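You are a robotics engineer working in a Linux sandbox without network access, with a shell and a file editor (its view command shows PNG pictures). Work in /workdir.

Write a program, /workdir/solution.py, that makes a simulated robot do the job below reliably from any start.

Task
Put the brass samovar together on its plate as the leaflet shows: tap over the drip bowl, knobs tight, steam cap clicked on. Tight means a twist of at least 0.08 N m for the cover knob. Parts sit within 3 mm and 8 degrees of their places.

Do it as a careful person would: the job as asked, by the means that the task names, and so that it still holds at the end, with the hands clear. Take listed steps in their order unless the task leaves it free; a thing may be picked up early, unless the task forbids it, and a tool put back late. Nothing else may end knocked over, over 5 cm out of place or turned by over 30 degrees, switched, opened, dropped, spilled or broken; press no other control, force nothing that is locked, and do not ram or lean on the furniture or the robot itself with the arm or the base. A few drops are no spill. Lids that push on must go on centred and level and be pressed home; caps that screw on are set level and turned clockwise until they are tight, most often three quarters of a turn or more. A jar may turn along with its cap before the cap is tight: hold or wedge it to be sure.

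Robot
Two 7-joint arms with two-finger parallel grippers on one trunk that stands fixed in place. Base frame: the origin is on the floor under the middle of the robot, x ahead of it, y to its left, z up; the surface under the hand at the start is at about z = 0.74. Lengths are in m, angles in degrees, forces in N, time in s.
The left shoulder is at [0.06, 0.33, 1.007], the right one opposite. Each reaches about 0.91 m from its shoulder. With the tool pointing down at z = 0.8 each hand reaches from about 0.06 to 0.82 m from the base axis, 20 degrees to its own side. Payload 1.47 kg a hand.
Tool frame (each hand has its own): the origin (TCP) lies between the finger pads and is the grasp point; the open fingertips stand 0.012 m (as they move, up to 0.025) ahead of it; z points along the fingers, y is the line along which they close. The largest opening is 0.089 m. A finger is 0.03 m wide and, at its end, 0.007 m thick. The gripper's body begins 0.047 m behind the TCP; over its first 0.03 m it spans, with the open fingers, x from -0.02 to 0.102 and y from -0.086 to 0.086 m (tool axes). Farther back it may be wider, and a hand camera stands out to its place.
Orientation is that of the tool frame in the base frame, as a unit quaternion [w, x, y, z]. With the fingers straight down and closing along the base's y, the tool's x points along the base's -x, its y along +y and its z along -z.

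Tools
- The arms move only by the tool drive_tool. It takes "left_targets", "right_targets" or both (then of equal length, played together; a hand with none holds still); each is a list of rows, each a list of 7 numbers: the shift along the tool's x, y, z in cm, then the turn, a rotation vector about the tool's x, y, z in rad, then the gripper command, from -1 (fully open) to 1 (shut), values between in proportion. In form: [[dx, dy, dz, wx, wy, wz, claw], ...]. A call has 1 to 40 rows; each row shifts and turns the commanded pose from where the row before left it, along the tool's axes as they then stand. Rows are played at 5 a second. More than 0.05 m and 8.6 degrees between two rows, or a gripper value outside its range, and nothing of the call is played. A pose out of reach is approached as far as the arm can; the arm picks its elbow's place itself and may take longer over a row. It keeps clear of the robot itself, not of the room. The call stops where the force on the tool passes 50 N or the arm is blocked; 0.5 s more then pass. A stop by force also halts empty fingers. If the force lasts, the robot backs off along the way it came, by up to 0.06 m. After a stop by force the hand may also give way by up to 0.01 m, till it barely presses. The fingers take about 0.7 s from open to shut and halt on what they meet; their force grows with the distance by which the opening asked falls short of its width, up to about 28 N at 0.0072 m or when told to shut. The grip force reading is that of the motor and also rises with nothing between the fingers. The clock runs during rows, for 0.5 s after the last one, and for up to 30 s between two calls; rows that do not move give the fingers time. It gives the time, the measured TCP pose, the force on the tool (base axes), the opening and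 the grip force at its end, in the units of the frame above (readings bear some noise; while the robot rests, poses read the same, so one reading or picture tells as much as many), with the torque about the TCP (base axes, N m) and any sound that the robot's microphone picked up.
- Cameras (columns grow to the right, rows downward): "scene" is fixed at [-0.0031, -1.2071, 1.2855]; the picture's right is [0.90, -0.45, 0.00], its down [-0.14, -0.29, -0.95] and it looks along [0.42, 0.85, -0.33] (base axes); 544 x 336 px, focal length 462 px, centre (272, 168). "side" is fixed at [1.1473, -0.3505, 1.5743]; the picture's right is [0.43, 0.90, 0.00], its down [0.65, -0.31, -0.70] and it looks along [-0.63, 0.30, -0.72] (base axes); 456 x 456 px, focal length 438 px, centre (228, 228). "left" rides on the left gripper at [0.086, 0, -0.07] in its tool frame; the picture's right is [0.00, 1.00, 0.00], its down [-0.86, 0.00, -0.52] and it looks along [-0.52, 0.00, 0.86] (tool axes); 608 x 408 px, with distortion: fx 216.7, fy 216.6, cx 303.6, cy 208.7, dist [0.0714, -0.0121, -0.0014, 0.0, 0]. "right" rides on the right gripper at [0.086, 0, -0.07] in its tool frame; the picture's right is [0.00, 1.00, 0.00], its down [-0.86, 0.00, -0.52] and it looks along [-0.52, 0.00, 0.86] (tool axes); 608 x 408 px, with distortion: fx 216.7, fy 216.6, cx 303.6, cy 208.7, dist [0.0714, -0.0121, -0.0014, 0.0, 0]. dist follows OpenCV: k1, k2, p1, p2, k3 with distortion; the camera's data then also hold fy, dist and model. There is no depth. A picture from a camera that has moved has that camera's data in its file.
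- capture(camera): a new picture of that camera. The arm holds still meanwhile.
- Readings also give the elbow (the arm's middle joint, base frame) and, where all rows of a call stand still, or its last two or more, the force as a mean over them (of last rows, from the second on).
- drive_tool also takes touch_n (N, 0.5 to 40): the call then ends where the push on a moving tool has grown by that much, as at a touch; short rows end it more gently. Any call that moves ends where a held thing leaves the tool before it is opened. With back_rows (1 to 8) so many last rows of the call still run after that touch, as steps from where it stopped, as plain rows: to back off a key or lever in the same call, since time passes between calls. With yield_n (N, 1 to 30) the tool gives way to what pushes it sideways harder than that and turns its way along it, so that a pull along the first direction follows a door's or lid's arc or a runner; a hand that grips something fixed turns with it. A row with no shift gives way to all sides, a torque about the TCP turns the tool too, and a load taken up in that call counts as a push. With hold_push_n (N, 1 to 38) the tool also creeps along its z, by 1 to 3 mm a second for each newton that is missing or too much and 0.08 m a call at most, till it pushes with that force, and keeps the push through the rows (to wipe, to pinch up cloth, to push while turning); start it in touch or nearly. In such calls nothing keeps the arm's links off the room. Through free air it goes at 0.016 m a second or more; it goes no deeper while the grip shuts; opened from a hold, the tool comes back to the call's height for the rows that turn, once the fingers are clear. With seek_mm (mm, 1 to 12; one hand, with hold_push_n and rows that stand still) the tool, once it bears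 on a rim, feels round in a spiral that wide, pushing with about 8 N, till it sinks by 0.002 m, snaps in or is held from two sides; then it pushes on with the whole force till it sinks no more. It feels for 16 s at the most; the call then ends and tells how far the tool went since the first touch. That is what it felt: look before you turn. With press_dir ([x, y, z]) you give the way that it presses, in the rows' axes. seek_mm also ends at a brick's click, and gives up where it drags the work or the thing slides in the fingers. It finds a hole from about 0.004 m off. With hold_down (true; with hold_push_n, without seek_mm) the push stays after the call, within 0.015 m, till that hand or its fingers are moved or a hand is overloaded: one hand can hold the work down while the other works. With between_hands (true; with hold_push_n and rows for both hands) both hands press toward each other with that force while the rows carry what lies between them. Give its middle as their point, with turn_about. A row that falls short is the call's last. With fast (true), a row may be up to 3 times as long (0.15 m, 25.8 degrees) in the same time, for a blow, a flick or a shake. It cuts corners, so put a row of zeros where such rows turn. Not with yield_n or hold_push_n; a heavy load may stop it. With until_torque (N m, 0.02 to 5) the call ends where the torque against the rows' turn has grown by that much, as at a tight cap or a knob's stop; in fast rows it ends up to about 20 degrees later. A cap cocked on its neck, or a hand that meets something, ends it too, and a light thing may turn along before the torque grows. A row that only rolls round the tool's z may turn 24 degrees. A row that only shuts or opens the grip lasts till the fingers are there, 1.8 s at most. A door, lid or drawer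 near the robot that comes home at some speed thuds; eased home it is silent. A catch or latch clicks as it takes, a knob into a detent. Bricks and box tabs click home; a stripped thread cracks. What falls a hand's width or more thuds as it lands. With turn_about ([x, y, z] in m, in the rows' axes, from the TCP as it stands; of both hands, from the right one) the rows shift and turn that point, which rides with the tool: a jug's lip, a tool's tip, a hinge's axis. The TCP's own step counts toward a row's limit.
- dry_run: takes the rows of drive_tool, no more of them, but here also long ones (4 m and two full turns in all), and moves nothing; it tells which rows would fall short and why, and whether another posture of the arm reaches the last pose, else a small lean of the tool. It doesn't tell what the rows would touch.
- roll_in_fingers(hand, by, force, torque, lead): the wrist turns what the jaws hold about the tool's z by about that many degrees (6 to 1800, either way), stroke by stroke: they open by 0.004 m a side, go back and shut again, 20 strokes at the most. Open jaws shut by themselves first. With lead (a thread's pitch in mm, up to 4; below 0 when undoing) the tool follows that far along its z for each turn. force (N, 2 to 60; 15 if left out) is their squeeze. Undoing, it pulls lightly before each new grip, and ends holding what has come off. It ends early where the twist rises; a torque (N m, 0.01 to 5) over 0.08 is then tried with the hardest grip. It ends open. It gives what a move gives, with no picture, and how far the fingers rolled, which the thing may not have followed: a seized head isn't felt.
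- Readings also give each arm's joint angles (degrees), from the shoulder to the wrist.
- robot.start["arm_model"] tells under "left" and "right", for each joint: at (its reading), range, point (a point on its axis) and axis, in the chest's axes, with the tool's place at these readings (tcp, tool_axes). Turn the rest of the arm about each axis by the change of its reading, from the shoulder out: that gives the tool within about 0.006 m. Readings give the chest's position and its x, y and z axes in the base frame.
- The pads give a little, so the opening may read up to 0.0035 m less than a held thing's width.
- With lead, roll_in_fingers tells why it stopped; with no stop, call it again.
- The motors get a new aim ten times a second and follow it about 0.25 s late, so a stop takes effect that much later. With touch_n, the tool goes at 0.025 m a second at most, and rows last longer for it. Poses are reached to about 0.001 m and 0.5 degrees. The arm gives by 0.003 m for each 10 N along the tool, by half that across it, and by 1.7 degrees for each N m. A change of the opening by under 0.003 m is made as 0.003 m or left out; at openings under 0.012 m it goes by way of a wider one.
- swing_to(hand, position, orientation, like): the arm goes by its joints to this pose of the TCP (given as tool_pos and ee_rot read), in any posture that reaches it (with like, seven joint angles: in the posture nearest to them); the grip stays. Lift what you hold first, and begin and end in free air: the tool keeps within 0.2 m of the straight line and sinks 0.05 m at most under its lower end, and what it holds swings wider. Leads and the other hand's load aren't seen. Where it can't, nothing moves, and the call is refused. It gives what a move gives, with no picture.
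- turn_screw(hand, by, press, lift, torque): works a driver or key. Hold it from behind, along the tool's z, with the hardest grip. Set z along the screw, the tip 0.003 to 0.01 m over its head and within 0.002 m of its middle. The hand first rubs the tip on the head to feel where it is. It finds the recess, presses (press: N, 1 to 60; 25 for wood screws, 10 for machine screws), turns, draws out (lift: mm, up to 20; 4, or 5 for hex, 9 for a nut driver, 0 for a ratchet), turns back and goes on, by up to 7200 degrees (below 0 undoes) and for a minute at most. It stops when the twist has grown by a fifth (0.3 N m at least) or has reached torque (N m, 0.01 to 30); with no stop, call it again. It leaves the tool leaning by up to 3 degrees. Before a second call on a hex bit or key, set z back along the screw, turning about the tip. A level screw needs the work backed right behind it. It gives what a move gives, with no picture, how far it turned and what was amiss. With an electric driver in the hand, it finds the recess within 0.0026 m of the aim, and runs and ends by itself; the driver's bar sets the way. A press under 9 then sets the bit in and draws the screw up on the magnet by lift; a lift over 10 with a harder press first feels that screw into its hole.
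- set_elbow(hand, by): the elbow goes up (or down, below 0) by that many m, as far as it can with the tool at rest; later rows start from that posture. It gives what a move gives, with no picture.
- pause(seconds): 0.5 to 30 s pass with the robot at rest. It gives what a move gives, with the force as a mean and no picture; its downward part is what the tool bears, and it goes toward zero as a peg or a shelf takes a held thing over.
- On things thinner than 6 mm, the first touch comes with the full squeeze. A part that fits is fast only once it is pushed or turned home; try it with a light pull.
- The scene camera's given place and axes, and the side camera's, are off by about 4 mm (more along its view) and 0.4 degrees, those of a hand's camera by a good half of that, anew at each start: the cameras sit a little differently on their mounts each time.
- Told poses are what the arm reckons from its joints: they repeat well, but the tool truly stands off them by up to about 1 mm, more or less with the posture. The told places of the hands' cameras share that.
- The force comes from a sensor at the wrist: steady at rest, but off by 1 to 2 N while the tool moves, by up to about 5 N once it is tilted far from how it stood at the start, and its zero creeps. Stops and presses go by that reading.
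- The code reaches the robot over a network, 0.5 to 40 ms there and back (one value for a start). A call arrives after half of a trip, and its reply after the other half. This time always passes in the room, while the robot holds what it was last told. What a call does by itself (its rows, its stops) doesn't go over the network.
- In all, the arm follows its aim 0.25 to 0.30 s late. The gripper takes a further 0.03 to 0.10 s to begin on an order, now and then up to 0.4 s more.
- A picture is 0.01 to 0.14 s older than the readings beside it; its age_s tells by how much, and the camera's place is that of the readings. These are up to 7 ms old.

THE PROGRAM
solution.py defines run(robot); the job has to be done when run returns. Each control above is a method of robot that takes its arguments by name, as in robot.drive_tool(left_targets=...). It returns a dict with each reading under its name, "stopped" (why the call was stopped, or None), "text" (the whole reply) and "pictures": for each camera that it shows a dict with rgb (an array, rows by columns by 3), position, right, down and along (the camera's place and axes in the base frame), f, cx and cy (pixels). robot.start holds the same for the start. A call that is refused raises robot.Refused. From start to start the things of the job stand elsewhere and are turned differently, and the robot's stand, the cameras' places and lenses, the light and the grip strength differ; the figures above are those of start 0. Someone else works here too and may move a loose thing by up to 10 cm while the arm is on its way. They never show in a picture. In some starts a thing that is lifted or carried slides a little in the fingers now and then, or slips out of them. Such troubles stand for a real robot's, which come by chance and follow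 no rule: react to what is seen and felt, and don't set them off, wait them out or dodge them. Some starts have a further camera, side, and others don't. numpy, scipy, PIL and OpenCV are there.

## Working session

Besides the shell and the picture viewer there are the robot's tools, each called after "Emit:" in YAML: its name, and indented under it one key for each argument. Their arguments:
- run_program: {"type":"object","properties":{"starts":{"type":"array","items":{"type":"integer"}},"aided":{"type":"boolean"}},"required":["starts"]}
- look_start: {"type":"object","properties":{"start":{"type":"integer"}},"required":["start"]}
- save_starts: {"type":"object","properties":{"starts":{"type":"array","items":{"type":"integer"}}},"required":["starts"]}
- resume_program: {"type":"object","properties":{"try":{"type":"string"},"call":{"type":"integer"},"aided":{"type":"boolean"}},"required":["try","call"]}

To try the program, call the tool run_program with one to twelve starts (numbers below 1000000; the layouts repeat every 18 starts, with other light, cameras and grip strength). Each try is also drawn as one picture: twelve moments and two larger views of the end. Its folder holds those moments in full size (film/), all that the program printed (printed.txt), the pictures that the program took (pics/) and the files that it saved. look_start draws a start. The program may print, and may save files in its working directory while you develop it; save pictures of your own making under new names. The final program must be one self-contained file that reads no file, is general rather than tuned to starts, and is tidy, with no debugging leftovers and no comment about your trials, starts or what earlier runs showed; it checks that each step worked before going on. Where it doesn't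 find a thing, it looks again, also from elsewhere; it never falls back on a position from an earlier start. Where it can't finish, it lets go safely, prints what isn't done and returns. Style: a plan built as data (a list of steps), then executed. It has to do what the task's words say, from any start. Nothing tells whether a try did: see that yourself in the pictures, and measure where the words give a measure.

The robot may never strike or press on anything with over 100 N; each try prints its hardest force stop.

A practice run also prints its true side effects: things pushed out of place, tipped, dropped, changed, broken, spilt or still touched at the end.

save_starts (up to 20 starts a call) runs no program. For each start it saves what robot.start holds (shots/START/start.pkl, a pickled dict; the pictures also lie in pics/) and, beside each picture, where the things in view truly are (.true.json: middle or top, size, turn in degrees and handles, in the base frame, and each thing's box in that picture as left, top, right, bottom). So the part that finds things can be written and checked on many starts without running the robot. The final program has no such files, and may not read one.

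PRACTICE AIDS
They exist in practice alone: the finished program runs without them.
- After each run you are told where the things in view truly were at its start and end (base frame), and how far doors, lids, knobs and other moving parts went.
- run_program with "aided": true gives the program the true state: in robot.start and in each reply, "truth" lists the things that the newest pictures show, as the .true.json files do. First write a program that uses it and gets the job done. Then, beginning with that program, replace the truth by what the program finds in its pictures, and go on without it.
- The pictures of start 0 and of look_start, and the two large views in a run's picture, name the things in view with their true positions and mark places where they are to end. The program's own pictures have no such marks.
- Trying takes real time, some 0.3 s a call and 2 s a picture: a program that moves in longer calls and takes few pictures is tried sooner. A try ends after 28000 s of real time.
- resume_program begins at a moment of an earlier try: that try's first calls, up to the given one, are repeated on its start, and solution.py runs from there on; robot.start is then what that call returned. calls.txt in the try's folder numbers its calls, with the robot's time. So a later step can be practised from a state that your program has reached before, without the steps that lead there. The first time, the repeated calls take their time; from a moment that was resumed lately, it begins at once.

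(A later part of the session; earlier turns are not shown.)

```bash
cd /workdir/src; cat k_mover.py
```

```text
# ---------------------------------------------------------------- moving one part

SHADOW = 0.11
NUDGES = np.array([(0, 0, 0), (0, 0, 0), (1, 0, 0), (-1, 0, 0), (0, 1, 0), (0, -1, 0)]) * MM


def nearest_alike(kind, at, wanted):
    """Of the poses in which a part looks as it does at at, the one nearest to wanted."""
    relative = inverse(at) @ wanted
    angle = np.degrees(np.arctan2(relative[1, 0] - relative[0, 1], relative[0, 0] + relative[1, 1]))
    return at @ turn(Z, angle - wrap(angle, 360 / kind.turns) if kind.turns else angle)


class Mover(Bench):
    """Takes parts and lowers them into seats. seated: the things in their seats; tried: the holds used so far."""

    def __init__(self, robot):
        super().__init__(robot)
        self.seated = {'board': self.board, 'plate': self.plate}
        self.tried = []

    def goal(self, seat):
        at = self.seated[seat.base].at @ seat.at
        if seat.guide:
            guide = self.seated[seat.guide]
            at = shift((apply(guide.at, Z * guide.kind.shape.high[2]) - at[:3, 3]) * (1, 1, 0)) @ at
        return at

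    # ---- choosing a way

    def staleness(self, way):
        """What it costs that this hold is like one that has been tried."""
        tool = way.at @ way.grip
        return sum(3 for arm, old in self.tried if arm is way.arm and distance(old, tool) < 0.02 and angle_between(old, tool) < 25)

    def transfers(self, thing, seat):
        goal = self.goal(seat)
        rise = max(0.04, seat.lift * MM) if np.linalg.norm((thing.at - goal)[:2, 3]) < 0.06 else 0.04
        found = transfers(self.arms, thing, rise, shift(Z * seat.short * MM) @ goal, (seat.lift - seat.short) * MM)
        for way in found:
            way.cost += self.staleness(way)
        return sorted(found, key=lambda way: way.cost)

    def free_spots(self, thing):
        """Places on the board (its frame) with much room round them and in easy reach."""
        radius = thing.kind.shape.radius
        grid = np.array(list(product(np.arange(-0.14, 0.15, 0.02), np.arange(-0.38, 0.39, 0.02), [0])))
        grid = grid[(abs(grid[:, 0]) < 0.15 - radius / 2) & (abs(grid[:, 1]) > SHADOW + 0.02)]
        places = apply(self.board.at, grid)
        others = np.concatenate([apply(t.at, t.kind.skin) for t in self.room.known(thing)])
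        others = others[others[:, 2] > places[0, 2] + 0.002]
        room = (cdist(places[:, :2], others[:, :2]) - 0.3 * np.minimum(others[:, 2] - places[0, 2], 0.2)).min(1) - radius
        score = 25 * np.minimum(room, 0.08) - 3 * abs(places[:, 0] - 0.5) - 2 * abs(abs(places[:, 1]) - 0.2)
        score -= np.linalg.norm(places - thing.middle, axis=1)
        spots = []
        while len(spots) < 3 and np.any(room > 0):
            spots.append(grid[np.argmax(np.where(room > 0, score, -np.inf))])
            room[np.linalg.norm(grid - spots[-1], axis=1) < 0.12] = 0
        return spots

    def lay_bys(self, thing, spot, rest):
        """Seats on the board at this spot for a thing in this rest, turned in every way."""
        rest = rest @ shift(-thing.kind.shape.middle)
        rest = shift(spot - Z * apply(rest, thing.kind.skin)[:, 2].min()) @ rest
        upright = tilt_of(rest) < 1
        yaws = range(0, 360, 360 if upright and not thing.kind.turns else 30)
        return [Seat(thing.kind.name, 'board', turn(Z, yaw, spot) @ rest, 0, 30, short=0 if upright else 2) for yaw in yaws]

    def rests(self, thing):
        """The sure ways for a thing to lie, then leans from which it may topple into one, the most upright first."""
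        sure = [turn(Y, tilt) for tilt in LAYS.get(thing.kind.name, (0,))]
        now, axis = pose(thing.at[:3, :3]), rotation_vector(align(thing.at[:3, 2], Z))
        return sure, [turn(axis, tilt_of(now) - tilt) @ now for tilt in (*range(30, int(tilt_of(now)) - 20, 15), tilt_of(now))]

    def plan(self, thing, seat):
        """Where to take a thing next, to its seat (if any) or to a lay-by on the way, and the transfers that lead there."""
        ways = seat and self.transfers(thing, seat)
        if ways:
            return seat, ways
        spots, (sure, leaning), dead_ends = self.free_spots(thing), self.rests(thing), []
        for spot, rest in product(spots, sure):
            found = []
            for stop in self.lay_bys(thing, spot, rest):
                ways = self.transfers(thing, stop)
                onward = self.transfers(Thing(thing.name, thing.kind, self.goal(stop)), seat) if ways and seat else ways
                if onward:
                    found.append((ways[0].cost + onward[0].cost - 2 * np.log(len(onward)), stop, ways))
                elif ways and tilt_of(rest) < tilt_of(thing.at) - 20:
                    dead_ends.append((stop, ways))
            if found:
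                return min(found, key=lambda entry: entry[0])[1:]
        if dead_ends:
            return dead_ends[0]
        for rest, spot in product(leaning, spots[:2]):
            found = [(stop, self.transfers(thing, stop)) for stop in self.lay_bys(thing, spot, rest)]
            if any(ways for _, ways in found):
                return min(found, key=lambda entry: entry[1][0].cost if entry[1] else np.inf)
        raise Setback(f'no way to take the {thing.name}')

    # ---- taking

    def come_near(self, thing, ways):
        """Bring the open hand of the best of these ways close to the thing; the way that it took."""
        arm, hold = ways[0].arm, ways[0].hold
        ways = [way for way in ways if way.arm is arm and way.hold is hold][:60]
        arm.set_gap(hold.gap)
        number = arm.reach_any(np.array([way.back for way in ways]), np.array([2 * way.cost for way in ways]), 0.0005)
        way = ways[number or 0]
        self.tried.append((arm, way.at @ way.grip))
        if number is None:
            raise Setback(f'no free way to the {thing.name}')
        return way

    def close_in(self, thing, way):
        """Feel the last stretch forward until the thing lies between the fingers."""
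        arm, tool = way.arm, nearest_alike(thing.kind, thing.at, way.at) @ way.grip
        arm.move(tool @ shift(0, 0, -way.hold.depths[0] * MM - 0.015))
        arm.glide(tool, 0.005, touch_n=4)
        if distance(arm.tool, tool) > 0.003:
            raise Setback(f'the fingers met something on their way to the {thing.name}')

    def take(self, thing, ways, views):
        self.park(ways[0].arm.other)
        way = self.come_near(thing, ways)
        arm, views = way.arm, [*views, way.arm.view()]
        refine(thing, views, self.room)
        if self.appraise(thing, views[-1:]) < 0.25:
            raise Setback(f'the {thing.name} is not where it was')
        thing.at = nearest_alike(thing.kind, thing.at, way.at)
        self.close_in(thing, way)
        arm.grip(way.hold.width * MM)
        arm.load, arm.held_at = thing, arm.gap
        arm.in_hand = inverse(way.held) @ way.grip @ inverse(arm.tool) @ thing.at
        arm.in_hand[1, 3] = inverse(way.held)[1, 3]
        arm.move(shift(Z * way.rise) @ arm.aim, 0.01)
        return way

    # ---- placing

    def bring(self, arm, seat):
        """Carry the load to above its seat, turned so that the hand can lower it."""
        thing, grip = arm.load, inverse(arm.in_hand)
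        ats = self.goal(seat) @ thing.kind.symmetries
        least = np.min([self.room.hand_room(shift(Z * height * MM) @ ats @ grip, arm.gap + 0.006, [thing])
                        for height in np.linspace(seat.short + seat.proud, seat.lift, 4)], 0)
        good = least > np.clip(least.max() - 0.0005, -0.001, 0.001)
        roomy = np.zeros(good.sum(), int), shift(Z * seat.short * MM) @ ats[good], np.clip(least[good], 0.0005, 0.005)
        found = stations(arm, thing, grip[None], roomy, (seat.lift - seat.short) * MM)
        self.park(arm.other)
        if arm.reach_any(found.lifted, found.cost, 0.001) is None:
            raise Setback(f'no free way to bring the {thing.name}')

    def sight(self, arm, seat, views):
        """Fit the load, which may have slid in the fingers, and what it is to go on; how well both are borne out."""
        base = self.seated[seat.guide or seat.base]
        thing, others, expected = arm.load, self.room.known(), arm.load.at
        lever = thing.middle - apply(arm.tool, Z * (fingertip(arm.gap) - 0.007))
        firm, slid = (belief(place, angle, arm.tool[:3, :3], lever)
                      for place, angle in ((0.0004, (1.5, 1.5, 2)), ((0.003, 0.0006, 0.003), (3, 8, 3))))
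        moved = Thing(thing.name, thing.kind, expected)
        fit({thing: firm}, views, others)
        if track(moved, slid, views, others) > likeness(thing, views, others) + 0.03:
            thing.at, firm = moved.at, slid
        if base.kind.body:
            spin_about_axis(base, views, others, 4)
        stands = {} if base in (self.board, self.plate) else {base: belief((0.0015, 0.0015, 0.0005), (0.3, 0.3, 2))}
        fit({thing: firm, **stands}, views, others, (5, 3, 2, 2), expected)
        arm.in_hand = inverse(arm.tool) @ thing.at
        return likeness(thing, views, others), 1 if base is self.board else borne_out(base, views, others)

    def target(self, arm, seat, height):
        """The tool pose that holds the load this high (mm) over its seat."""
        return shift(Z * height * MM) @ nearest_alike(arm.load.kind, self.goal(seat), arm.load.at) @ inverse(arm.in_hand)

    def make_room(self, arm, tools):
        """Park the other arm if it is in the way of these tool poses; whether it could stay."""
        bodies = np.array([arm.body(joints) for joints in (arm.joints, *arm.postures(tools))])
        if ball_clearance(bodies[..., :3], bodies[0, :, 3], arm.other.body()).min() > 0.012:
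            return True
        self.park(arm.other)
        return False

    def line_up(self, arm, seat, eyes):
        """Hold the load straight over its seat as both cameras see it, the other one from elsewhere than these eyes;
        whether that camera still watches."""
        thing, watching = arm.load, False
        for _ in range(4):
            if watching:
                seen = arm.other.view()
            else:
                seen = seat.base != 'board' and arm.other.look_at(
                    thing.marks(0.02), 0.11 + thing.kind.shape.radius, (20, 8, 35, 50, 65), [arm.tool @ MOUNT, *eyes], [thing])
            own = arm.view()
            if min(self.sight(arm, seat, [own, seen] if seen else [own])) < 0.2 and seat.base != 'board':
                raise Setback(f'the {thing.name} or its seat is not where it was')
            hover, low = (self.target(arm, seat, height) for height in (seat.lift, seat.short + seat.proud))
            way = np.r_[arm.line(arm.tool, hover, 0.02), arm.line(hover, low, 0.02)]
            if len(arm.postures(way)) < len(way) or self.room.hand_room(way, arm.gap + 0.003, [thing]).min() < -0.001:
                self.bring(arm, seat)
                watching = False
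                continue
            close = np.linalg.norm((hover @ arm.in_hand - thing.at)[:2, 3]) < 0.003 and angle_between(arm.tool, hover) < 2.5
            watching = self.make_room(arm, np.r_[way, [low @ shift(0, 0, -BACK)]] if close else way[:1]) and bool(seen)
            arm.move(hover, 0.005)
            if close:
                eyes += [seen.eye] if seen and not eyes else []
                return watching
        raise Setback(f'the {thing.name} could not be lined up')

    def lower(self, arm, seat, nudge):
        """Let the load down until it bears; whether that is in its seat."""
        hover, near, end = (shift(nudge) @ self.target(arm, seat, height)
                            for height in (seat.lift, seat.depth + 3, seat.short or seat.proud - 5))
        slack = np.clip(seat.depth / 2, 2.3, 3)

        def excess():
            return (arm.load.at - self.goal(seat))[2, 3] / MM - seat.short - seat.proud

        if nudge.any():
            arm.move(hover)
        stopped = arm.drive(np.r_[arm.line(hover, near, 0.005), arm.line(near, end, 0.002)], touch_n=3)
        if stopped and seat.push and excess() > 1:
            stopped = arm.glide(end, 0.002, touch_n=seat.push)
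        if not stopped and not seat.short:
            arm.unload()
        if abs(excess()) < slack or seat.base == 'board':
            return True
        arm.move(hover, 0.008)
        return False

    def place(self, arm, seat):
        """Put the load into a seat, still holding it; whether the other camera watches."""
        self.bring(arm, seat)
        eyes = []
        for nudge in NUDGES:
            watching = self.line_up(arm, seat, eyes)
            if self.lower(arm, seat, nudge):
                return watching
        raise Setback(f'the {arm.load.name} would not go in')

    def let_go(self, arm, gap):
        arm.load = None
        arm.set_gap(gap)
        arm.move(arm.aim @ shift(0, 0, -BACK))

    # ---- after a setback

    def put_aside(self, arm):
        """Set the load down on the board in any way that the hand allows."""
        thing = arm.load
        self.back_off(arm)
        for rest, spot in product(sum(self.rests(thing), []), self.free_spots(thing)):
            for stop in self.lay_bys(thing, spot, rest):
                with suppress(Setback):
                    self.place(arm, stop)
                    self.let_go(arm, min(arm.gap + 0.01, OPEN))
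                if arm.load is None:
                    return

    def back_off(self, arm):
        """Move the hand away from whatever it is close to, by the freer of two ways."""
        if arm.load is None and arm.claw == 1 and arm.gap > 0.002:
            arm.set_gap(arm.gap + 0.006)
        if arm.clearance(arm.joints[None])[0] < 0.01:
            ways = [arm.line(arm.aim, end, 0.005) for end in (arm.aim @ shift(0, 0, -BACK), shift(Z * BACK) @ arm.aim)]
            ways = [way[:len(arm.postures(way))] for way in ways]
            arm.drive(max(ways, key=lambda way: np.sum(arm.clearance(arm.postures(way)) + 0.2) if len(way) else 0), touch_n=6)

    def withdraw(self):
        """Empty both hands and take them out of the way."""
        for arm in sorted(self.arms, key=lambda arm: arm.load is not None):
            with suppress(Setback):
                if arm.load is not None:
                    self.put_aside(arm)
                self.back_off(arm)
        for arm in (*self.arms, self.arms[0]):
            with suppress(Setback):
                self.park(arm)
```

```bash
cd /workdir/dev; cat go.sh build.sh h.py x1.py cfg.py show.py lg.sh; ls ../runs/024_start8 ../runs/024_start8/dbg | head -60
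```

```text
#!/bin/bash
# usage: go.sh RESUME|None SETBACKS [extra]
cd /workdir; r=$1; [ "$r" != None ] && r="'$r'"; printf "RESUME=$r\nSETBACKS=$2\n" > dev/cfg.py; shift; shift; dev/build.sh dev/h.py dev/cfg.py dev/x1.py "$@"
#!/bin/bash
# usage: build.sh [extra files]; concatenates src and the extras into solution.py
cd /workdir; out=solution.py; : > $out
for f in src/*.py "$@"; do cat $f >> $out; printf '\n\n' >> $out; done
python3 -c "import ast;ast.parse(open('/workdir/solution.py').read())"
# ---- practice harness
import pickle, time, os, sys, json, traceback
from PIL import Image
TRUE_NAMES={'keyhole plate':'plate','samovar foot':'foot','drip bowl':'bowl','samovar tank':'tank','tap lever':'lever','fire tube':'tube','tank cover':'cover','side handle':'handle','chimney crown':'crown','little teapot':'pot','little teapot top':'lid','cover knob':'knob','steam cap':'cap'}
class Spy:
    def __init__(s, robot, n=0):
        s.r=robot; s.n=n; s.start=robot.start; s.Refused=robot.Refused; s.log=open('log.txt','a'); s.truth=None; s.t0=time.time()
    def __getattr__(s, name):
        def call(**k):
            try: r=getattr(s.r,name)(**k)
            except s.Refused as e:
                print('REFUSED',name,np.round(k.get('like',0)),e,file=s.log,flush=True); raise
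            s.n+=1
            if r.get('truth'): s.truth=r['truth']
            side=k.get('hand') or k.get('camera') or ('left' if 'left_targets' in k else 'right')
            o={a:b for a,b in k.items() if not a.endswith('targets') and a not in('position','orientation','like','hand','camera')}
            rows=k.get(side+'_targets'); d=f"{len(rows)}x{np.round(np.sum(rows,0)[:6],2).tolist()} c{rows[-1][6]:.2f}" if rows else ''
            g=lambda n:r.get(side+'_'+n)
            print(s.n,f"t{r.get('clock')} r{time.time()-s.t0:.0f}",name,side,d,o or '',*([] if name=='capture' else [g('tool_pos'),*([np.round(g('joint angles')).astype(int).tolist()] if name=='swing_to' else []),'F',g('wrist_force'),'M',g('moment'),'gap',g('finger_gap'),g('grasp_force'),(r.get('stopped') or '').split(';')[0],{a:b for a,b in r.items() if 'sound' in a or 'heard' in a} or '']),file=s.log,flush=True)
            if name in('roll_in_fingers',) or 'seek_mm' in k or r.get('stopped') or 'click' in r.get('text','') or 'thud' in r.get('text',''): print('   TEXT',[l for l in r['text'].split('\n') if not l.startswith(('left_','right_','chest','clock','left joints','right joints','stopped in row'))],file=s.log,flush=True)
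            return r
        return call
OLD=['foot','drip bowl','tank','tap lever','left handle','right handle','fire tube','cover','steam cap','left knob','right knob','crown','teapot','teapot top']
def dump_state(B):
    return dict(things={t.name:t.at for t in B.room.things},last={t.name:t.last for t in B.room.things},counter=B.room.counter,seated={n:t.name for n,t in B.seated.items()},steps=set(B.done),
        arms=[dict(rest=a.rest,claw=a.claw,cam=a.camera.__dict__,load=a.load and a.load.name,in_hand=a.in_hand,held_at=a.held_at,aim=a.aim) for a in B.arms],n=B.link.robot.n,
        readings={k:v for k,v in B.link.readings.items() if k!='pictures'},model=B.link.robot.model)
def load_state(B,S):
    N={t.name:t for t in B.room.things}
    for n,a in S['things'].items(): N[n].at=a; N[n].last=S.get('last',{}).get(n)
    B.room.counter=B.board.at[1,3]+.61
    if 'done' in S:
        B.seated.update({OLD[k]:N[n] for k,n in sorted(S['done'].items())}); B.done={('survey',),('clear',)}|{('put',OLD[k]) for k in S['done']}
    else:
        B.seated={k:N[n] for k,n in S['seated'].items()}; B.done=set(S['steps'])
    for a,d in zip(B.arms,S['arms']):
        a.claw=d['claw']; a.camera.__dict__.update(d['cam']); a.load=N.get(d['load']); a.in_hand=d['in_hand']; a.held_at=d.get('held_at',a.gap); a.aim=d.get('aim',a.aim)
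def checkpoint(B,tag):
    pickle.dump(dump_state(B),open(f'state_{B.link.robot.n}.pkl','wb')); print(f'== {tag} at call {B.link.robot.n} clock {B.link.readings["clock"]} real {time.time()-B.link.robot.t0:.0f}',flush=True)
    print('==',tag,file=B.link.robot.log,flush=True)
def draw(things,v,others,c,r,n=330):
    d=unit(c-v.eye[:3,3]); u=unit(np.cross(d,Z if abs(d[2])<.95 else -v.eye[:3,1])); w=np.cross(u,d); F=pose(np.array([u,w,-d]).T,c); res=2*r/n
    j,i=np.meshgrid(np.arange(n)-n/2+.5,np.arange(n)-n/2+.5); uv=v.project(apply(F,np.stack([j*res,-i*res,0*j],-1))).astype(np.float32)-.5
    im=cv2.remap((255*(v.rgb/255.)**.7).astype(np.uint8),uv[...,0],uv[...,1],cv2.INTER_CUBIC); D=np.linalg.norm(c-v.eye[:3,3])
    for t,col in zip(things,[(255,0,0),(0,60,255),(0,200,0),(255,0,255)]*5):
        pts,_=t.kind.shape.edges(apply(inverse(t.at),v.eye[:3,3]),res*5); pts=apply(t.at,pts); pts=pts[v.sees(pts,[o for o in others if o.name!=t.name])]
        q=apply(inverse(F),pts); q=q[:,:2]*(D/(D-q[:,2]))[:,None]/res*[1,-1]+n/2
        for a,b in q.astype(int):
            if 0<=a<n-1 and 0<=b<n-1: im[b:b+2,a:a+2]=col
    return im
def pack(v): return dict(v.__dict__,camera=v.camera.__dict__,fingers=[f.at for f in v.fingers],grains={},tints={},bustle=None)
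def snap(B,tag,things,views,c=None,r=None):
    t=things[0]; c=t.middle if c is None else c; r=r or t.kind.shape.radius*1.25+.008; os.makedirs('dbg',exist_ok=True); name=f'dbg/{B.link.robot.n:03d}_{tag}'
    Image.fromarray(np.concatenate([draw(things,v,B.room.known(),c,r) for v in views],1)).save(name+'.png')
    pickle.dump((dump_state(B),[t.name for t in things],[pack(v) for v in views]),open(name+'.pkl','wb'))
def against_truth(B,thing):
    T=[t for t in B.link.robot.truth or [] if TRUE_NAMES.get(t['name'])==thing.kind.name]
    if not T: return ''
    t=min(T,key=lambda t:np.linalg.norm(thing.middle-t['centre']))
    return f"true-mine {((t['centre']-thing.middle)*1000).round(1)} tilt {t['tilt']}/{tilt_of(thing.at):.1f} yaw {t['yaw']+90}/{heading(thing.at[:3,0]):.1f}"
def hook(cls,name,after):
    f=getattr(cls,name)
    def g(self,*a,**k):
        r=f(self,*a,**k); after(self,r,*a,**k); return r
    setattr(cls,name,g)
def note(B,*a): print('   #',*a,file=B.link.robot.log,flush=True)
def trace(B,tag,things,views,value):
    if not views: return
    snap(B,tag+'_'+things[0].kind.name,things,views)
    note(B,tag,things[0].name,np.round(value,2),*[against_truth(B,t) for t in things])
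def stepper(name):
    f=getattr(Fitter,name)
    def g(self,*a):
        B=self; print('==',name,*a,file=B.link.robot.log,flush=True); c=time.process_time()
        if B.link.robot.n and not B.inner:
            pickle.dump(dump_state(B),open(f'state_{B.link.robot.n}.pkl','wb'))
        n=B.link.robot.n; B.inner+=1
        try: return f(self,*a)
        except Setback as e:
            note(B,'SETBACK',e); raise
        finally:
            B.inner-=1; print(f'[{name} {" ".join(a)} {n}-{B.link.robot.n} t{B.link.readings["clock"]:.0f} r{time.time()-B.link.robot.t0:.0f} c{time.process_time()-c:.0f}]',end=' ',flush=True)
    setattr(Fitter,name,g)
def hooks():
    Fitter.inner=0
    hook(Bench,'examine',lambda B,r,t,*a:trace(B,'examine',[t],r[1],[r[0],B.appraise(t,r[1]) if r[1] else 0]))
    hook(Mover,'sight',lambda B,r,arm,seat,views:trace(B,'sight',[arm.load]+[B.seated[seat.guide or seat.base]]*(seat.base!='board'),views,r))
    hook(Fitter,'sits',lambda B,r,t,goal,views:(trace(B,'sits',[t],views,[r,borne_out(t,views,B.room.known())]),note(B,'off',((inverse(goal)@t.at)[:3,3]*1000).round(1),round(tilt_of(inverse(goal)@t.at),1),round(heading((inverse(goal)@t.at)[:3,0]),1))))
    hook(Mover,'lower',lambda B,r,arm,seat,nudge:note(B,'lower',r,((arm.load.at-B.goal(seat))[:3,3]*1000).round(1)))
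    hook(Mover,'plan',lambda B,r,t,seat:note(B,'plan',t.name,'seat' if r[0] is seat else f'LAY-BY {r[0].at[:3,3].round(2)} tilt {tilt_of(r[0].at):.0f}',len(r[1]),r[1][0].arm.side,round(r[1][0].cost,1)))
    hook(Mover,'come_near',lambda B,r,t,ways:note(B,'near',t.name,r.arm.side,r.hold.centre,'lean',round(180-tilt_of(r.at@r.grip)),'in part',round(180-tilt_of(r.grip))))
    hook(Fitter,'wind',lambda B,r,*a:note(B,'wind',r,a[2]))
    for n in('survey','clear','put','click','tighten','inspect'): stepper(n)
def begin(robot,resume=None):
    S=resume and pickle.load(open(f'/workdir/runs/{resume}','rb'))
    spy=Spy(robot,S['n'] if S else 0)
    spy.model=S['model'] if S else robot.start['arm_model']
    spy.start=dict(S['readings'] if S else {},**{**robot.start,'arm_model':spy.model})
    B=Fitter(spy); hooks()
    if S: load_state(B,S)
    return B
class Enough(Exception): pass
def run(robot):
    B=begin(robot,RESUME); count=[0]; w=Mover.withdraw
    def withdraw(s):
        count[0]+=1
        if count[0]>SETBACKS: raise Enough
        w(s)
    Mover.withdraw=withdraw
    if RESUME and 'prepare' in globals(): prepare(B)
    try: print('LEFT',B.work(PLAN))
    except Enough: print('ENOUGH',[s for s in PLAN if s not in B.done][:1])
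    except Exception: traceback.print_exc(file=sys.stdout)
    checkpoint(B,'end')
RESUME='012_start8/state_208.pkl'
SETBACKS=0
import sys,glob
from vis import *
run=sys.argv[1]; fs=[f for p in sys.argv[2:] for f in sorted(glob.glob(f'/workdir/runs/{run}*/dbg/*{p}*.png'))]
print([f.split('/')[-1][:-4] for f in fs])
ims=[]
for f in fs:
    im=np.array(Image.open(f)); 
    for k in range(im.shape[1]//im.shape[0]):
        p=im[:,k*im.shape[0]:(k+1)*im.shape[0]].copy(); cv2.putText(p,f.split('/')[-1][:-4],(3,14),0,.5,(255,255,255),1); ims.append(p)
save(tile(ims[:12],4),'a')
#!/bin/bash
# usage: lg.sh run [from] [to] : compact log
awk -v a=${2:-0} -v b=${3:-99999} '$1+0>0{n=$1+0} n>=a&&n<=b' /workdir/runs/$1*/log.txt | grep -v ' capture ' | sed -e 's/ r[0-9]* / /; s/swing_to/sw/; s/drive_tool/dr/; s/, /,/g; s/  */ /g; s/-0\.0,/0,/g; s/0\.0,/0,/g; s/ M \[[^]]*\]/&/' | cut -c1-${W:-200}
../runs/024_start8:
calls.txt
dbg
film
film.png
log.txt
pics
printed.txt
solution.py
state_208.pkl
state_286.pkl

../runs/024_start8/dbg:
211_examine_tube.pkl
211_examine_tube.png
221_sight_tube.pkl
221_sight_tube.png
227_examine_tube.pkl
227_examine_tube.png
244_sight_tube.pkl
244_sight_tube.png
254_sight_tube.pkl
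254_sight_tube.png
260_sight_tube.pkl
260_sight_tube.png
267_sight_tube.pkl
267_sight_tube.png
274_sight_tube.pkl
274_sight_tube.png
281_sight_tube.pkl
281_sight_tube.png
```

```bash
cd /workdir/src; cat g_arm.py h_holds.py
```

```text
# ---------------------------------------------------------------- moving one arm

JOINT_EFFORT = np.array([2, 2, 2, 2, 2, 2, 1]) / 400


class Link:
    """The robot and its latest readings."""

    def __init__(self, robot):
        self.robot = robot
        self.readings = robot.start
        self.sounds = []

    def call(self, control, **arguments):
        try:
            self.readings = getattr(self.robot, control)(**arguments)
        except self.robot.Refused as refusal:
            raise Refusal(f'{control} was refused: {refusal}') from None
        self.sounds.append(self.readings.get('heard') or '')
        return self.readings


class Arm:
    """One arm with its hand and camera, and the thing that it holds (load)."""

    def __init__(self, link, room, side):
        self.link, self.room, self.side = link, room, side
        start = link.readings
        self.chain = Chain(start['arm_model'][side], pose(np.transpose(start['chest axes']), start['chest position']))
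        self.shoulder = self.chain.points[1]
        self.outward = np.sign(self.shoulder[1])
        self.other = None
        self.rng = np.random.default_rng(1)
        self.claw = -1.0
        self.load = self.in_hand = self.held_at = None
        self.camera = Camera(MOUNT)
        self.aim, self.trail = self.tool, []
        self.rest = min(self.chain.solve((shift(0.28, 0.36 * self.outward, 1.14) @ turn(X, 180))[None], 8)[0], key=self.chain.strain)

    def reading(self, name):
        return np.array(self.link.readings[f'{self.side}_{name}'], float)

    @property
    def tool(self):
        return pose(Rotation.from_quat(self.reading('ee_rot'), scalar_first=True).as_matrix(), self.reading('tool_pos'))

    @property
    def joints(self):
        return self.reading('joint angles')

    @property
    def gap(self):
        return round(float(self.reading('finger_gap')), 3)

    # ---- what it takes up room with

    def hand_and_load(self):
        hand = hand_balls(self.gap)
        if self.load is None:
            return hand
        skin = apply(self.in_hand, self.load.kind.skin)
        return np.r_[hand, np.c_[skin, np.zeros(len(skin))]]

    def body(self, joints=None):
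        """All its balls in the base frame."""
        tools, limbs = self.chain.limbs((self.joints if joints is None else joints)[None])
        hand = self.hand_and_load()
        return np.r_[self.column(), np.c_[limbs[0], Chain.LIMB_RADII], np.c_[apply(tools[0], hand[:, :3]), hand[:, 3]]]

    def column(self):
        return np.array([(*self.shoulder - Z * drop, 0.08) for drop in (0.08, 0.16, 0.24)])

    def limb_clearance(self, joints, others, skip=()):
        """How far the arm's links keep from the room, and they and the hand's bulk from the robot itself."""
        tools, limbs = self.chain.limbs(joints)
        hand = apply_each(tools, HAND_BULK[:, :3])
        own = np.linalg.norm(hand[:, :, None] - limbs[:, None, :10], axis=-1) - HAND_BULK[:, 3:] - Chain.LIMB_RADII[:10]
        middles, radii = np.concatenate([limbs, hand], 1), np.r_[Chain.LIMB_RADII, HAND_BULK[:, 3]]
        return np.minimum.reduce([self.room.clearance(limbs[:, 3:], radii[3:13], [self.load, *skip]), own.min((1, 2)),
                                  ball_clearance(middles[:, 9:], radii[9:], self.column()),
                                  ball_clearance(limbs, radii[:13], others)])

    def clearance(self, joints):
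        """The least distance of the whole arm and its load from the room, itself and the other arm."""
        hand, others = self.hand_and_load(), self.other.body()
        middles = apply_each(self.chain.forward(joints)[0], hand[:, :3])
        return np.minimum.reduce([self.limb_clearance(joints, others), ball_clearance(middles, hand[:, 3], others),
                                  self.room.clearance(middles, hand[:, 3], [self.load], self.room.ceiling)])

    # ---- long moves, by the joints

    def waypoints(self, ends, count):
        """Postures that a way between two postures may lead over: mostly higher and nearer to the shoulder."""
        tools = self.chain.forward(ends)[0]
        home, back = unit((self.shoulder - tools[:, :3, 3]) * (1, 1, 0)), -tools[:, :3, 2]
        raised, rng = [], self.rng
        for start, bend in ((Z, home), (back, Z), (unit(Y * self.outward + Z), home)):
            joints = ends
            for length in (0.04, 0.09, 0.15, 0.22, 0.3):
                targets = tools.copy()
                targets[:, :3, 3] += length * (start + 2 * length * bend)
                joints, good = self.chain.follow(joints, targets)
                raised += list(joints[good])
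        raised += [end - np.eye(7)[1] * back for end in ends for back in (15, 35)]
        mixed = ends[0] + rng.uniform(0, 1, (count, 1)) * (ends[1] - ends[0])
        mixed += rng.uniform(0, 0.7, (count, 1)) * (Chain.EASY - mixed) * (0, 1, 1, 1, 1, 1, 0)
        mixed += rng.normal(0, 14, (count, 7)) - np.eye(7)[1] * rng.uniform(0, 40, (count, 1))
        found = np.clip(np.r_[raised + self.trail[-6:] * (count < 20), mixed], self.chain.low + 10, self.chain.high - 10)
        return found[self.clearance(found) > 0.025]

    def stretch(self, a, b):
        """Postures on the straight way from a to b, close enough for nothing to slip between them."""
        return np.linspace(a, b, int(abs(b - a) @ (0.7, 0.7, 0.5, 0.5, 0.3, 0.3, 0.15) / 1.1) + 3)

    def route(self, goal, counts):
        """The corners of a free way to the goal posture, or None."""
        nodes = np.array([self.joints, goal])
        wanted = self.clearance(nodes)
        wanted = np.minimum(wanted - 0.3 * abs(wanted), 0.022)
        tilts = self.load_tilts(nodes)
        free = {}

        def passable(i, j):
            if (i, j) not in free:
                way = self.stretch(nodes[i], nodes[j])
                tips = self.chain.forward(way)[0]
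                need = np.minimum(0.022, (wanted + 0.1 * distance(tips[:, None], ends)).min(1))
                free[i, j] = self.load_tilts(way).max() < tilts.max() + 25 and all(
                    np.all(self.clearance(way[part]) > need[part] - 1e-3) for part in (slice(1, None, 4), slice(None)))
            return free[i, j]

        ends = self.chain.forward(nodes)[0]
        for count in counts:
            if count:
                nodes = np.r_[nodes, self.waypoints(nodes[:2], count)]
            costs = cdist(nodes, nodes, 'euclidean', w=(2, 2, 1, 1, 0.5, 0.5, 0.25)) + 40
            for _ in range(2 * count + 1):
                for (i, j), good in free.items():
                    costs[i, j] *= good
                before = dijkstra(costs, indices=0, return_predecessors=True)[1]
                if before[1] < 0:
                    break
                way = [1]
                while way[0]:
                    way.insert(0, before[way[0]])
                if all(passable(i, j) for i, j in zip(way, way[1:])):
                    return nodes[way[1:]]
        return None

    def load_tilts(self, joints):
        """How far a big load leans in these postures."""
        if self.load is None or self.load.kind.shape.radius < 0.045:
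            return np.zeros(len(joints))
        return np.degrees(np.arccos(np.clip((self.chain.forward(joints)[0] @ self.in_hand)[:, 2, 2], -1, 1)))

    def swing(self, goal, splits=3):
        """Go straight in joint space, in legs that bend and sag little and that the robot accepts."""
        if abs(goal - self.joints).max() < 1:
            return
        way = np.linspace(self.joints, goal, 21)
        tools = self.chain.forward(way)[0]
        places = tools[:, :3, 3]
        bend = np.linalg.norm(places - np.linspace(places[0], places[-1], 21), axis=1).max()
        reply = None
        if not splits or bend < 0.15 and places[:, 2].min() > places[[0, -1], 2].min() - 0.035:
            orientation = Rotation.from_matrix(tools[-1, :3, :3]).as_quat(scalar_first=True)
            with suppress(Refusal):
                reply = self.link.call('swing_to', hand=self.side, position=places[-1].tolist(),
                                       orientation=orientation.tolist(), like=goal.tolist())
        if reply is None:
            if not splits:
                raise Refusal(f'the {self.side} arm would not swing that way')
            self.swing(way[10], splits - 1)
            self.swing(goal, splits - 1)
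            return
        self.aim = self.tool if reply['stopped'] else tools[-1]
        self.carry()
        if reply['stopped']:
            raise Setback(f"the {self.side} arm was stopped: {reply['stopped']}")

    def reach_any(self, joints, costs, margin=0.025):
        """Travel to the cheapest of these postures that keeps clear and has a free way to it; its number, or None."""
        order = np.argsort(costs + self.chain.strain(joints) + self.effort(joints))
        failed = []
        for batch in np.array_split(order, len(order) // 60 + 1):
            for number in batch[self.clearance(joints[batch]) > margin] if len(batch) else ():
                if any(abs(joints[number] - other).max() < 25 for other in failed):
                    continue
                corners = self.route(joints[number], (0, 12, 40) if len(joints) > 5 else (0, 12, 30, 60, 90))
                if corners is not None:
                    with suppress(Refusal):
                        for corner in corners:
                            self.trail.append(self.joints)
                            self.swing(corner)
                        return number
                failed.append(joints[number])
                if len(failed) == 6:
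                    return None
        return None

    def retire(self):
        return abs(self.joints - self.rest).max() < 2 or self.reach_any(self.rest[None], np.zeros(1), 0.01) is not None

    def effort(self, joints):
        return abs(joints - self.joints) @ JOINT_EFFORT

    # ---- short moves, along straight lines

    def drive(self, poses, **options):
        """Lead the tool through these poses; why it was stopped, if it was."""
        for first in range(0, len(poses), 40):
            way = np.r_[[self.aim], poses[first:first + 40]]
            steps = inverse(way[:-1]) @ way[1:]
            rows = np.c_[100 * steps[:, :3, 3], rotation_vector(steps), np.full(len(steps), self.claw)].tolist()
            stopped = self.link.call('drive_tool', **{f'{self.side}_targets': rows}, **options)['stopped']
            self.aim = self.tool if stopped else way[-1]
            self.carry()
            if stopped:
                return stopped
        return None

    def line(self, start, end, step):
        return between(start, end, int(max(distance(start, end) / step, angle_between(start, end) / 6)) + 1)

    def glide(self, target, step=0.015, **options):
        return self.drive(self.line(self.aim, target, step), **options)

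    def move(self, target, step=0.015):
        """Glide to a target through what should be free air."""
        if self.glide(target, step) or distance(self.tool, target) > 0.004:
            self.aim = self.tool
            raise Setback(f'the {self.side} hand did not get where it was sent')

    def unload(self):
        """Stop pressing down."""
        self.glide(shift(Z * (self.tool - self.aim)[2, 3]) @ self.aim)

    def postures(self, tools):
        """The postures in which the arm would pass through these tool poses, as far as it can."""
        joints, found = self.joints[None], []
        for tool in tools:
            joints, good = self.chain.follow(joints, tool[None])
            if not good[0]:
                break
            found.append(joints[0])
        return np.reshape(found, (-1, 7))

    def set_gap(self, gap):
        """Drive the fingers to this opening; 0 grips."""
        self.claw = float(np.clip(1 - 2 * gap / OPEN, -1, 1))
        self.drive(self.aim[None])

    def grip(self, width):
        """Shut the fingers on something this wide."""
        before = self.gap
        self.set_gap(0)
        if abs(self.gap + 0.0005 - width) > min(0.004, width * 0.7):
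            self.set_gap(before)
            raise Setback(f'the {self.side} fingers did not meet what they were to hold')

    def carry(self):
        """Keep track of the load, and of its loss."""
        thing = self.load
        if thing is not None:
            thing.at = self.tool @ self.in_hand
            if self.gap < max(self.held_at - 0.012, self.held_at / 3):
                self.load = None
                thing.lose()
                raise Setback(f'the {thing.name} slipped out of the fingers')

    # ---- its camera

    def picture(self):
        return self.link.robot.capture(camera=self.side)['pictures'][self.side]

    def fingers(self):
        pad = shift(0, self.gap / 2, fingertip(self.gap))
        return [Thing('finger', KINDS['pad'], self.tool @ turn(Z, angle) @ pad) for angle in (0, 180)]

    def bulk(self):
        """Its balls without those of the fingers and the load."""
        body = self.body()
        return body[body[:, 3] > 0.005]

    def view(self, picture=None):
        view = View(picture or self.picture(), self.camera, self.tool)
        mask_hand(view, self.gap)
        view.fingers, view.balls = self.other.fingers(), self.other.bulk()
        return view

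    def aimed(self, eye, target, up):
        """The tool pose that puts the camera at eye, with target a little above the picture's middle."""
        along = unit(np.subtract(target, eye))
        return frame(-np.asarray(up), along, eye) @ turn(X, -15) @ inverse(self.camera.mount)

    def look_at(self, points, reach, elevations, unlike=(), through=()):
        """A view of these points from about this far, from another side than the eyes in unlike; None if there is none."""
        middle = points.mean(0)
        things = [t for t in self.room.known() if t not in through] + self.other.fingers()
        bulk, targets, costs = self.other.bulk(), [], []
        for elevation, azimuth in product(elevations, range(0, 360, 20)):
            way = apply(turn(Z, azimuth) @ turn(Y, -elevation), X)
            shown = in_sight(middle + reach * way, points, things, bulk).mean()
            alike = max([abs(way @ unit(eye[:3, 3] - middle)) for eye in unlike], default=0)
            if shown > 0.25 and alike < 0.88:
                for roll, farther in product(range(0, 360, 60), (1, 1.35, 1.8)):
                    targets.append(self.aimed(middle + farther * reach * way, middle, apply(turn(way, roll), Z)))
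                    costs.append(10 * (1 - shown) + 6 * alike ** 2 + 4 * (farther - 1) + abs(elevation - elevations[0]) / 25)
        best = np.argsort(costs)[:700]
        if not len(best):
            return None
        joints, which = self.chain.solve(np.array(targets)[best], 2)
        return self.view() if self.reach_any(joints, np.array(costs)[best][which]) is not None else None
# ---------------------------------------------------------------- ways to take hold of a part

@dataclass(eq=False)
class Hold:
    """The pads on two sides of a centre in the part, closing along across (millimetres and degrees).
    depths: from the fingertips back to the centre; offsets: from the pads' middle line to the centre;
    leans: of the tool about across, 0 being from above; azimuths: turns of all this about the part's z;
    skews: by how much the closing pads may have to square the part up. A hold that costs over 3 is a last resort,
    and a frail one bears the part only while it stays tilted as it lies."""
    centre: tuple
    width: float
    depths: tuple
    leans: range = range(-90, 91, 15)
    offsets: tuple = (0,)
    azimuths: range = (0,)
    skews: tuple = (0,)
    across: tuple = (0, 1, 0)
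    play: float = 5
    cost: float = 0
    frail: bool = False

    @property
    def gap(self):
        return min((self.width + 2 * self.play) * MM, OPEN)

    @cache
    def grips(self, kind):
        """Where the part has room between the open fingers: the tool's poses in the part's frame
        before and after they close, and the costs."""
        found, centre = [], np.array(self.centre) * MM
        sides, down = (1, -1) if kind.turns == 1 or self.across[2] else (1,), -X if self.across[2] else -Z
        for azimuth, lean, side, depth, offset, skew in product(self.azimuths, self.leans, sides, self.depths,
                                                                self.offsets, self.skews):
            pads = turn(Z, azimuth) @ frame(side * np.array(self.across), apply(turn(self.across, lean), down), centre)
            back = shift(-offset * MM, 0, depth * MM - fingertip(self.width * MM))
            cost = self.cost + (wrap(lean) / 45) ** 2 + abs(depth - self.depths[0]) / 6 + (offset / 10) ** 2 + abs(skew) / 10
            found.append((pads @ turn(X, skew) @ back, pads @ back, cost))
        tools, held, costs = map(np.array, zip(*found))
        hand = hand_balls(round(self.gap, 3))
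        clear = (kind.shape.distance(apply_each(tools, hand[:, :3])) - hand[:, 3]).min(1) > 0.0008
        return tools[clear], held[clear], costs[clear]


HALF_ROUND, ROUND = range(0, 180, 15), range(0, 360, 15)
HOLDS = {
    'foot': [Hold((0, 0, 49), 54, (12,), play=7)],
    'bowl': [Hold((0, 0, 27), 72, (10, 6), play=7)],
    'tank': [Hold((0, 57.4, 125), 5, (28, 17), range(-10, 11, 10), azimuths=ROUND, play=7),
             Hold((0, 57.4, 115), 5, (14,), (-45, -35, -25, 25, 35, 45), azimuths=ROUND, play=7, cost=4),
             Hold((0, 66, 95.7), 23, (5,), (-90,), azimuths=(0, 180), across=(1, 0, 0), play=3.5, cost=4, frail=True)],
    'handle': [Hold((20.7, 0, 26.6), 50, (7, 4.5, 2.5), range(-180, 180, 5), (0, -6, 6, -11, 11), play=4),
               Hold((0, 0, 15), 15.4, (6, 2), range(-180, 180, 10), (0, -5, 5, -10, 10), play=3.5, cost=4),
               Hold((0, 0, 5), 15.4, (6, 3), range(120, 241, 10), (0, -6, 6, -11, 11), play=3.5, cost=4),
               Hold((0, 0, 15), 15.4, (4,), range(-180, 180, 15), (0, -8, 8), skews=(-25, -15, 15, 25), play=7, cost=4)],
    'lever': [Hold((0, 0, 39), 5.4, (3, 0, -2), offsets=(0, -8, 8), across=(1, 0, 0), play=3.5),
              Hold((0, 0, 33), 29.8, (5, 3), offsets=(0, -8, 8), play=4, cost=5)],
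    'tube': [Hold((0, 0, height), 40, (12,), range(-135, 136, 15), cost=cost)
             for height, cost in ((118, 0), (130, 1), (85, 2), (55, 4))],
    'cover': [Hold((0, 0, 18), 49.4, (5.5, 3, 0), range(-30, 31, 10), (0, -8, 8), HALF_ROUND)],
    'cap': [Hold((0, 0, 10), 17, (6, 3), offsets=(0, -5, 5, -9, 9), play=4),
            Hold((0, 0, 8), 17, (4, 2), range(-180, 180, 15), (-9, 9, -13, 13), play=2.5, cost=4),
            Hold((0, 0, 10.5), 21, (5, 3), (0,), (0, -6, 6, -11, 11), across=(0, 0, 1), play=3, cost=4)],
    'knob': [Hold((0, 0, 21), 21, (8, 5, 2), offsets=(0, -5, 5, -9, 9), play=4),
             Hold((0, 0, 21), 21, (4, 2), range(-180, 180, 15), (-9, 9, -13, 13), play=2.5, cost=4),
             Hold((0, 0, 6), 12.6, (4, 2), range(-180, 180, 15), (-10, 10, -13, 13), play=2.5, cost=4),
             Hold((0, 0, 15), 30, (6, 3), (0,), (0, -6, 6, -11, 11), across=(0, 0, 1), play=3, cost=4)],
    'crown': [Hold((0, 0, 29.5), 60, (9, 5), play=6)],
    'pot': [Hold((0, 0, 63.5), 51.2, (4, 1), range(-30, 31, 10), (0, -8, 8), HALF_ROUND),
            Hold((0, 0, 34), 82.6, (8,), range(-75, 76, 15), azimuths=(-30, -15, 0, 15, 30), across=(1, 0, 0), cost=2)],
    'lid': [Hold((0, 0, 25), 14.6, (7, 4), offsets=(0, -7, 7)), Hold((0, 0, 8.5), 48, (5, 2), cost=2)]}

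# The leans about its y in which a part is set down to be taken anew, where that is not just upright.
LAYS = {'foot': (0, 113), 'handle': (43,), 'lever': (85,), 'tube': (0, 90), 'cap': (0, 90), 'knob': (0, 90)}

BACK = 0.05


@dataclass
class Stations:
    """Places where one arm can take or leave a part: for each the grip's number, the part's pose, the postures
    there, drawn back from the part and lifted with it, and a cost."""
    grip: np.ndarray
    at: np.ndarray
    joints: np.ndarray
    back: np.ndarray
    lifted: np.ndarray
    cost: np.ndarray


def roomy_grips(room, thing, at, grips, hold, lift):
    """The grips that leave room to come in open, to close and to lift: numbers, part poses, clearances."""
    if not thing.kind.turns and 1 < tilt_of(at) < 179:
        at = frame(np.cross(Z, at[:3, 2]), at[:3, 2], at[:3, 3])
    ats = at @ thing.kind.symmetries
    numbers, ats = np.repeat(np.arange(len(grips)), len(ats)), np.tile(ats, (len(grips), 1, 1))
    hand = hand_balls(round(hold.gap, 3))
    above = ((ats @ grips[numbers])[:, 2] @ np.c_[hand[:, :3], np.ones(len(hand))].T - hand[:, 3]).min(1, initial=9) > room.table
    numbers, ats, least = numbers[above], ats[above], np.full(above.sum(), 0.005)
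    closed = [(hold.width * MM, 0, height) for height in np.linspace(0, lift, 4)]
    for gap, back, height in closed + [(hold.gap, back, 0) for back in (0, 0.012, 0.03, BACK)]:
        tools = shift(Z * height) @ ats @ grips[numbers] @ shift(0, 0, -back)
        least = np.minimum(least, room.hand_room(tools, gap, [thing]))
        numbers, ats, least = (values[least > 0.0009] for values in (numbers, ats, least))
    return numbers, ats, least


def stations(arm, thing, grips, roomy, lift):
    """Those of the roomy grips at which this arm keeps clear and moves well, while the other one rests."""
    numbers, ats, least = roomy
    tools = ats @ grips[numbers]
    near = np.flatnonzero(np.linalg.norm(tools[:, :3, 3] - 0.2 * tools[:, :3, 2] - arm.shoulder, axis=1) < 0.8)
    if not len(near):
        return Stations(near, np.zeros((0, 4, 4)), *np.zeros((3, 0, 7)), near)
    joints, which = arm.chain.solve(tools[near], 3)
    which = near[which]
    back, good = arm.chain.follow(joints, tools[which] @ shift(0, 0, -BACK))
    lifted, liftable = arm.chain.follow(joints, shift(Z * lift) @ tools[which])
    good &= liftable & (np.maximum(abs(back - joints), abs(lifted - joints)).max(1, initial=0) < 35)
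    resting = arm.other.body(arm.other.rest)
    for postures in (joints, back):
        good[good] = arm.limb_clearance(postures[good], resting, [thing]) > 0.015
    which = which[good]
    return Stations(numbers[which], ats[which], joints[good], back[good], lifted[good],
                    arm.chain.strain(joints[good]) + 0.003 / least[which])


@dataclass
class Transfer:
    """How one arm takes a part so that it can leave it as wanted."""
    cost: float
    arm: Arm
    hold: Hold
    grip: np.ndarray
    at: np.ndarray
    back: np.ndarray
    held: np.ndarray = None
    rise: float = 0


def transfers(arms, thing, rise, goal, lift):
    """Ways to take a thing, raise it by rise, and lower it by lift to the goal pose; the cheapest first."""
    found = []
    for hold in HOLDS[thing.kind.name]:
        if found and hold.cost > 3 or hold.frail and (tilt_of(thing.at) < 25 or thing.at[2, :3] @ goal[2, :3] < 0.99):
            continue
        grips, held, costs = hold.grips(thing.kind)
        taking = roomy_grips(arms[0].room, thing, thing.at, grips, hold, rise)
        usable = np.unique(taking[0])
        numbers, ats, least = roomy_grips(arms[0].room, thing, goal, held[usable], hold, lift)
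        leaving = usable[numbers], ats, least
        for arm in arms:
            takes = stations(arm, thing, grips, [values[np.isin(taking[0], leaving[0])] for values in taking], rise)
            leaves = stations(arm, thing, held, [values[np.isin(leaving[0], takes.grip)] for values in leaving], lift)
            for number in np.unique(leaves.grip):
                i, j = np.flatnonzero(takes.grip == number), np.flatnonzero(leaves.grip == number)
                onward = cdist(takes.lifted[i], leaves.lifted[j], 'cityblock', w=JOINT_EFFORT) + leaves.cost[j]
                total = costs[number] + takes.cost[i] + onward.min(1) + arm.effort(takes.back[i]) / 2
                found += [Transfer(total[k], arm, hold, grips[number], takes.at[i[k]], takes.back[i[k]], held[number], rise)
                          for k in np.argsort(total)[:3]]
    return sorted(found, key=lambda transfer: transfer.cost)


# ---- pressing the cap, and turning a knob while the other hand steadies the cover

PRESS = Hold((0, 0, 21), 0, (-1.5,), (0, -10, 10), play=0), Hold((0, 0, 11), 17, (4,), offsets=(0, -5, 5), play=4)
TWIST = Hold((0, 0, 23), 21, (5,), (0, -15, 15, -30, 30, -45, 45, -60, 60), play=2)
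STEADY = {name: Hold((0, 0, height), width, (5,), (-90, -75, -60, 60, 75, 90), (0, -5, 5, -9, 9), play=4)
          for name, height, width in (('knob', 21, 21), ('cap', 11, 17))}
NOTCH = 15


def holds_in_place(arm, thing, hold):
    """The ways for an arm to take hold of a thing that stays where it is, and the postures at the thing."""
    grips, _, costs = hold.grips(thing.kind)
    found = stations(arm, thing, grips, roomy_grips(arm.room, thing, thing.at, grips, hold, 0), 0)
    costs = costs[found.grip] + found.cost
    order = np.argsort(costs)
    return [Transfer(costs[k], arm, hold, grips[found.grip[k]], found.at[k], found.back[k]) for k in order], found.joints[order]


def longest_stroke(arm, knob):
    """The best clockwise swing of this hand round an upright knob: its first hold, and its postures a NOTCH apart."""
    ways, joints = holds_in_place(arm, knob, TWIST)
    if not ways:
        return None, joints
    tools, resting = np.array([way.at @ way.grip for way in ways]), arm.other.body(arm.other.rest)
    trails, lengths, live = [joints], np.zeros(len(ways)), np.arange(len(ways))
    for count in range(1, 22):
        turned = turn(Z, -NOTCH * count, knob.middle) @ tools[live]
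        joints, good = arm.chain.follow(trails[-1][live], turned)
        good &= (arm.room.hand_room(turned, TWIST.gap, [knob]) > 0.0005) & (abs(joints - trails[-1][live]).max(1, initial=0) < 30)
        good[good] = arm.limb_clearance(joints[good], resting, [knob]) > 0.012
        trails.append(trails[-1].copy())
        trails[-1][live], live = joints, live[good]
        lengths[live] += 1
    best = np.argmin([way.cost + 150 / (length + 0.1) for way, length in zip(ways, lengths)])
    return ways[best], np.array(trails)[:int(lengths[best]) + 1, best]


def twists(arm, knob, anchors):
    """Ways for this arm to turn a knob in strokes while the other one holds one of the anchors:
    the cost, this arm's hold, the stroke's angle, the anchor, and the other arm's hold."""
    def sparse(body):
        return body[(body[:, 3] > 0.005) | (np.arange(len(body)) % 5 == 0)]

    first, postures = longest_stroke(arm, knob)
    if len(postures) < 5:
        return []
    sweep, found = np.array([sparse(arm.body(joints)) for joints in postures]), []
    for anchor in anchors:
        ways, joints = holds_in_place(arm.other, anchor, STEADY[anchor.kind.name])
        for way, posture in list(zip(ways, joints))[:300]:
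            others = np.r_[sparse(arm.other.body(posture)), sparse(arm.other.body(way.back))]
            blocked = np.flatnonzero(np.r_[True, ball_clearance(sweep[..., :3], sweep[0, :, 3], others) < 0.018, True])
            start, length = blocked[np.diff(blocked).argmax()], np.diff(blocked).max() - 2
            if length > 3:
                found.append((first.cost + way.cost + 150 / length, start, length, anchor, way))
    chosen = []
    for cost, start, length, anchor, way in sorted(found, key=lambda entry: entry[0])[:40]:
        at = turn(Z, -NOTCH * start, knob.middle) @ first.at
        back = arm.chain.follow(postures[start][None], (at @ first.grip @ shift(0, 0, -BACK))[None])[0][0]
        chosen.append((cost, Transfer(cost, arm, TWIST, first.grip, at, back), NOTCH * length, anchor, way))
    return chosen
```

```bash
cd /workdir/dev; python3 show.py 024 254_sight 227_exam; cat ed.py; cat off.py | head -40
```

```text
['254_sight_tube', '227_examine_tube']
def sub(p,a,b,n=1):
    p='/workdir/'+p; s=open(p).read(); assert a in s,(p,a); assert n==0 or s.count(a)==n,(p,a,s.count(a)); open(p,'w').write(s.replace(a,b))
def between_marks(p,a,b,new):
    p='/workdir/'+p; s=open(p).read(); i=s.index(a); j=s.index(b,i) if b else len(s); open(p,'w').write(s[:i]+new+s[j:])
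from ov import *
exec(compile(open('/workdir/dev/h.py').read(),'/workdir/dev/h.py','exec'))
class Kin:
    """kinematic stand-in for the robot"""
    Refused=KeyError
    def __init__(s,readings,model,n=0):
        s.base=pickle.load(open('../shots/0/start.pkl','rb')); s.start=dict(s.base,**readings); s.start['arm_model']=model; s.model=model; s.r=dict(s.start,stopped=None); s.n=n; s.t=0; s.calls=0; s.B=None
    def arm(s,h): return s.B.arms[h=='right']
    def put(s,h,q):
        T=s.arm(h).chain.forward(q[None])[0][0]; s.r=dict(s.r); s.r[h+'_joint angles']=q; s.r[h+'_tool_pos']=T[:3,3]; s.r[h+'_ee_rot']=Rotation.from_matrix(T[:3,:3]).as_quat(scalar_first=True); s.calls+=1; return s.r
    def swing_to(s,hand,position,orientation,like):
        s.t+=.6+abs(np.array(like)-s.r[hand+'_joint angles']).max()/50; return s.put(hand,np.array(like))
    def drive_tool(s,**k):
        h='left' if 'left_targets' in k else 'right'; a=s.arm(h); q=np.array(s.r[h+'_joint angles']); T=a.chain.forward(q[None])[0][0]
        for r in k[h+'_targets']:
            T=T@pose(spin(r[3:6])[:3,:3],np.array(r[:3])/100); q,g=a.chain.follow(q[None],T[None]); q=q[0]; s.t+=.2
            if not g[0]: s.bad=getattr(s,'bad',0)+1
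        s.t+=.5; s.r=dict(s.r); s.r[h+'_finger_gap']=max(OPEN*(1-r[6])/2,getattr(s,'width',0) if r[6]>.99 else 0); return s.put(h,q)
    def capture(s,camera): s.pics=getattr(s,'pics',0)+1; return s.base
def restore(path):
    S=pickle.load(open('../runs/'+path,'rb')); V=None
    if isinstance(S,tuple): S,names,V=S
    k=Kin(S['readings'],S['model'],S['n']); B=k.B=Fitter(k); load_state(B,S)
    if V is None: return B
    out=[]
    for d in V:
        v=View.__new__(View); v.__dict__.update(d); del v.__dict__['bustle']; v.camera=Camera(**d['camera']); v.fingers=[Thing('finger',KINDS['pad'],f) for f in d['fingers']]; out.append(v)
    N={t.name:t for t in B.room.things}
    return B,[N[n] for n in names],out
```

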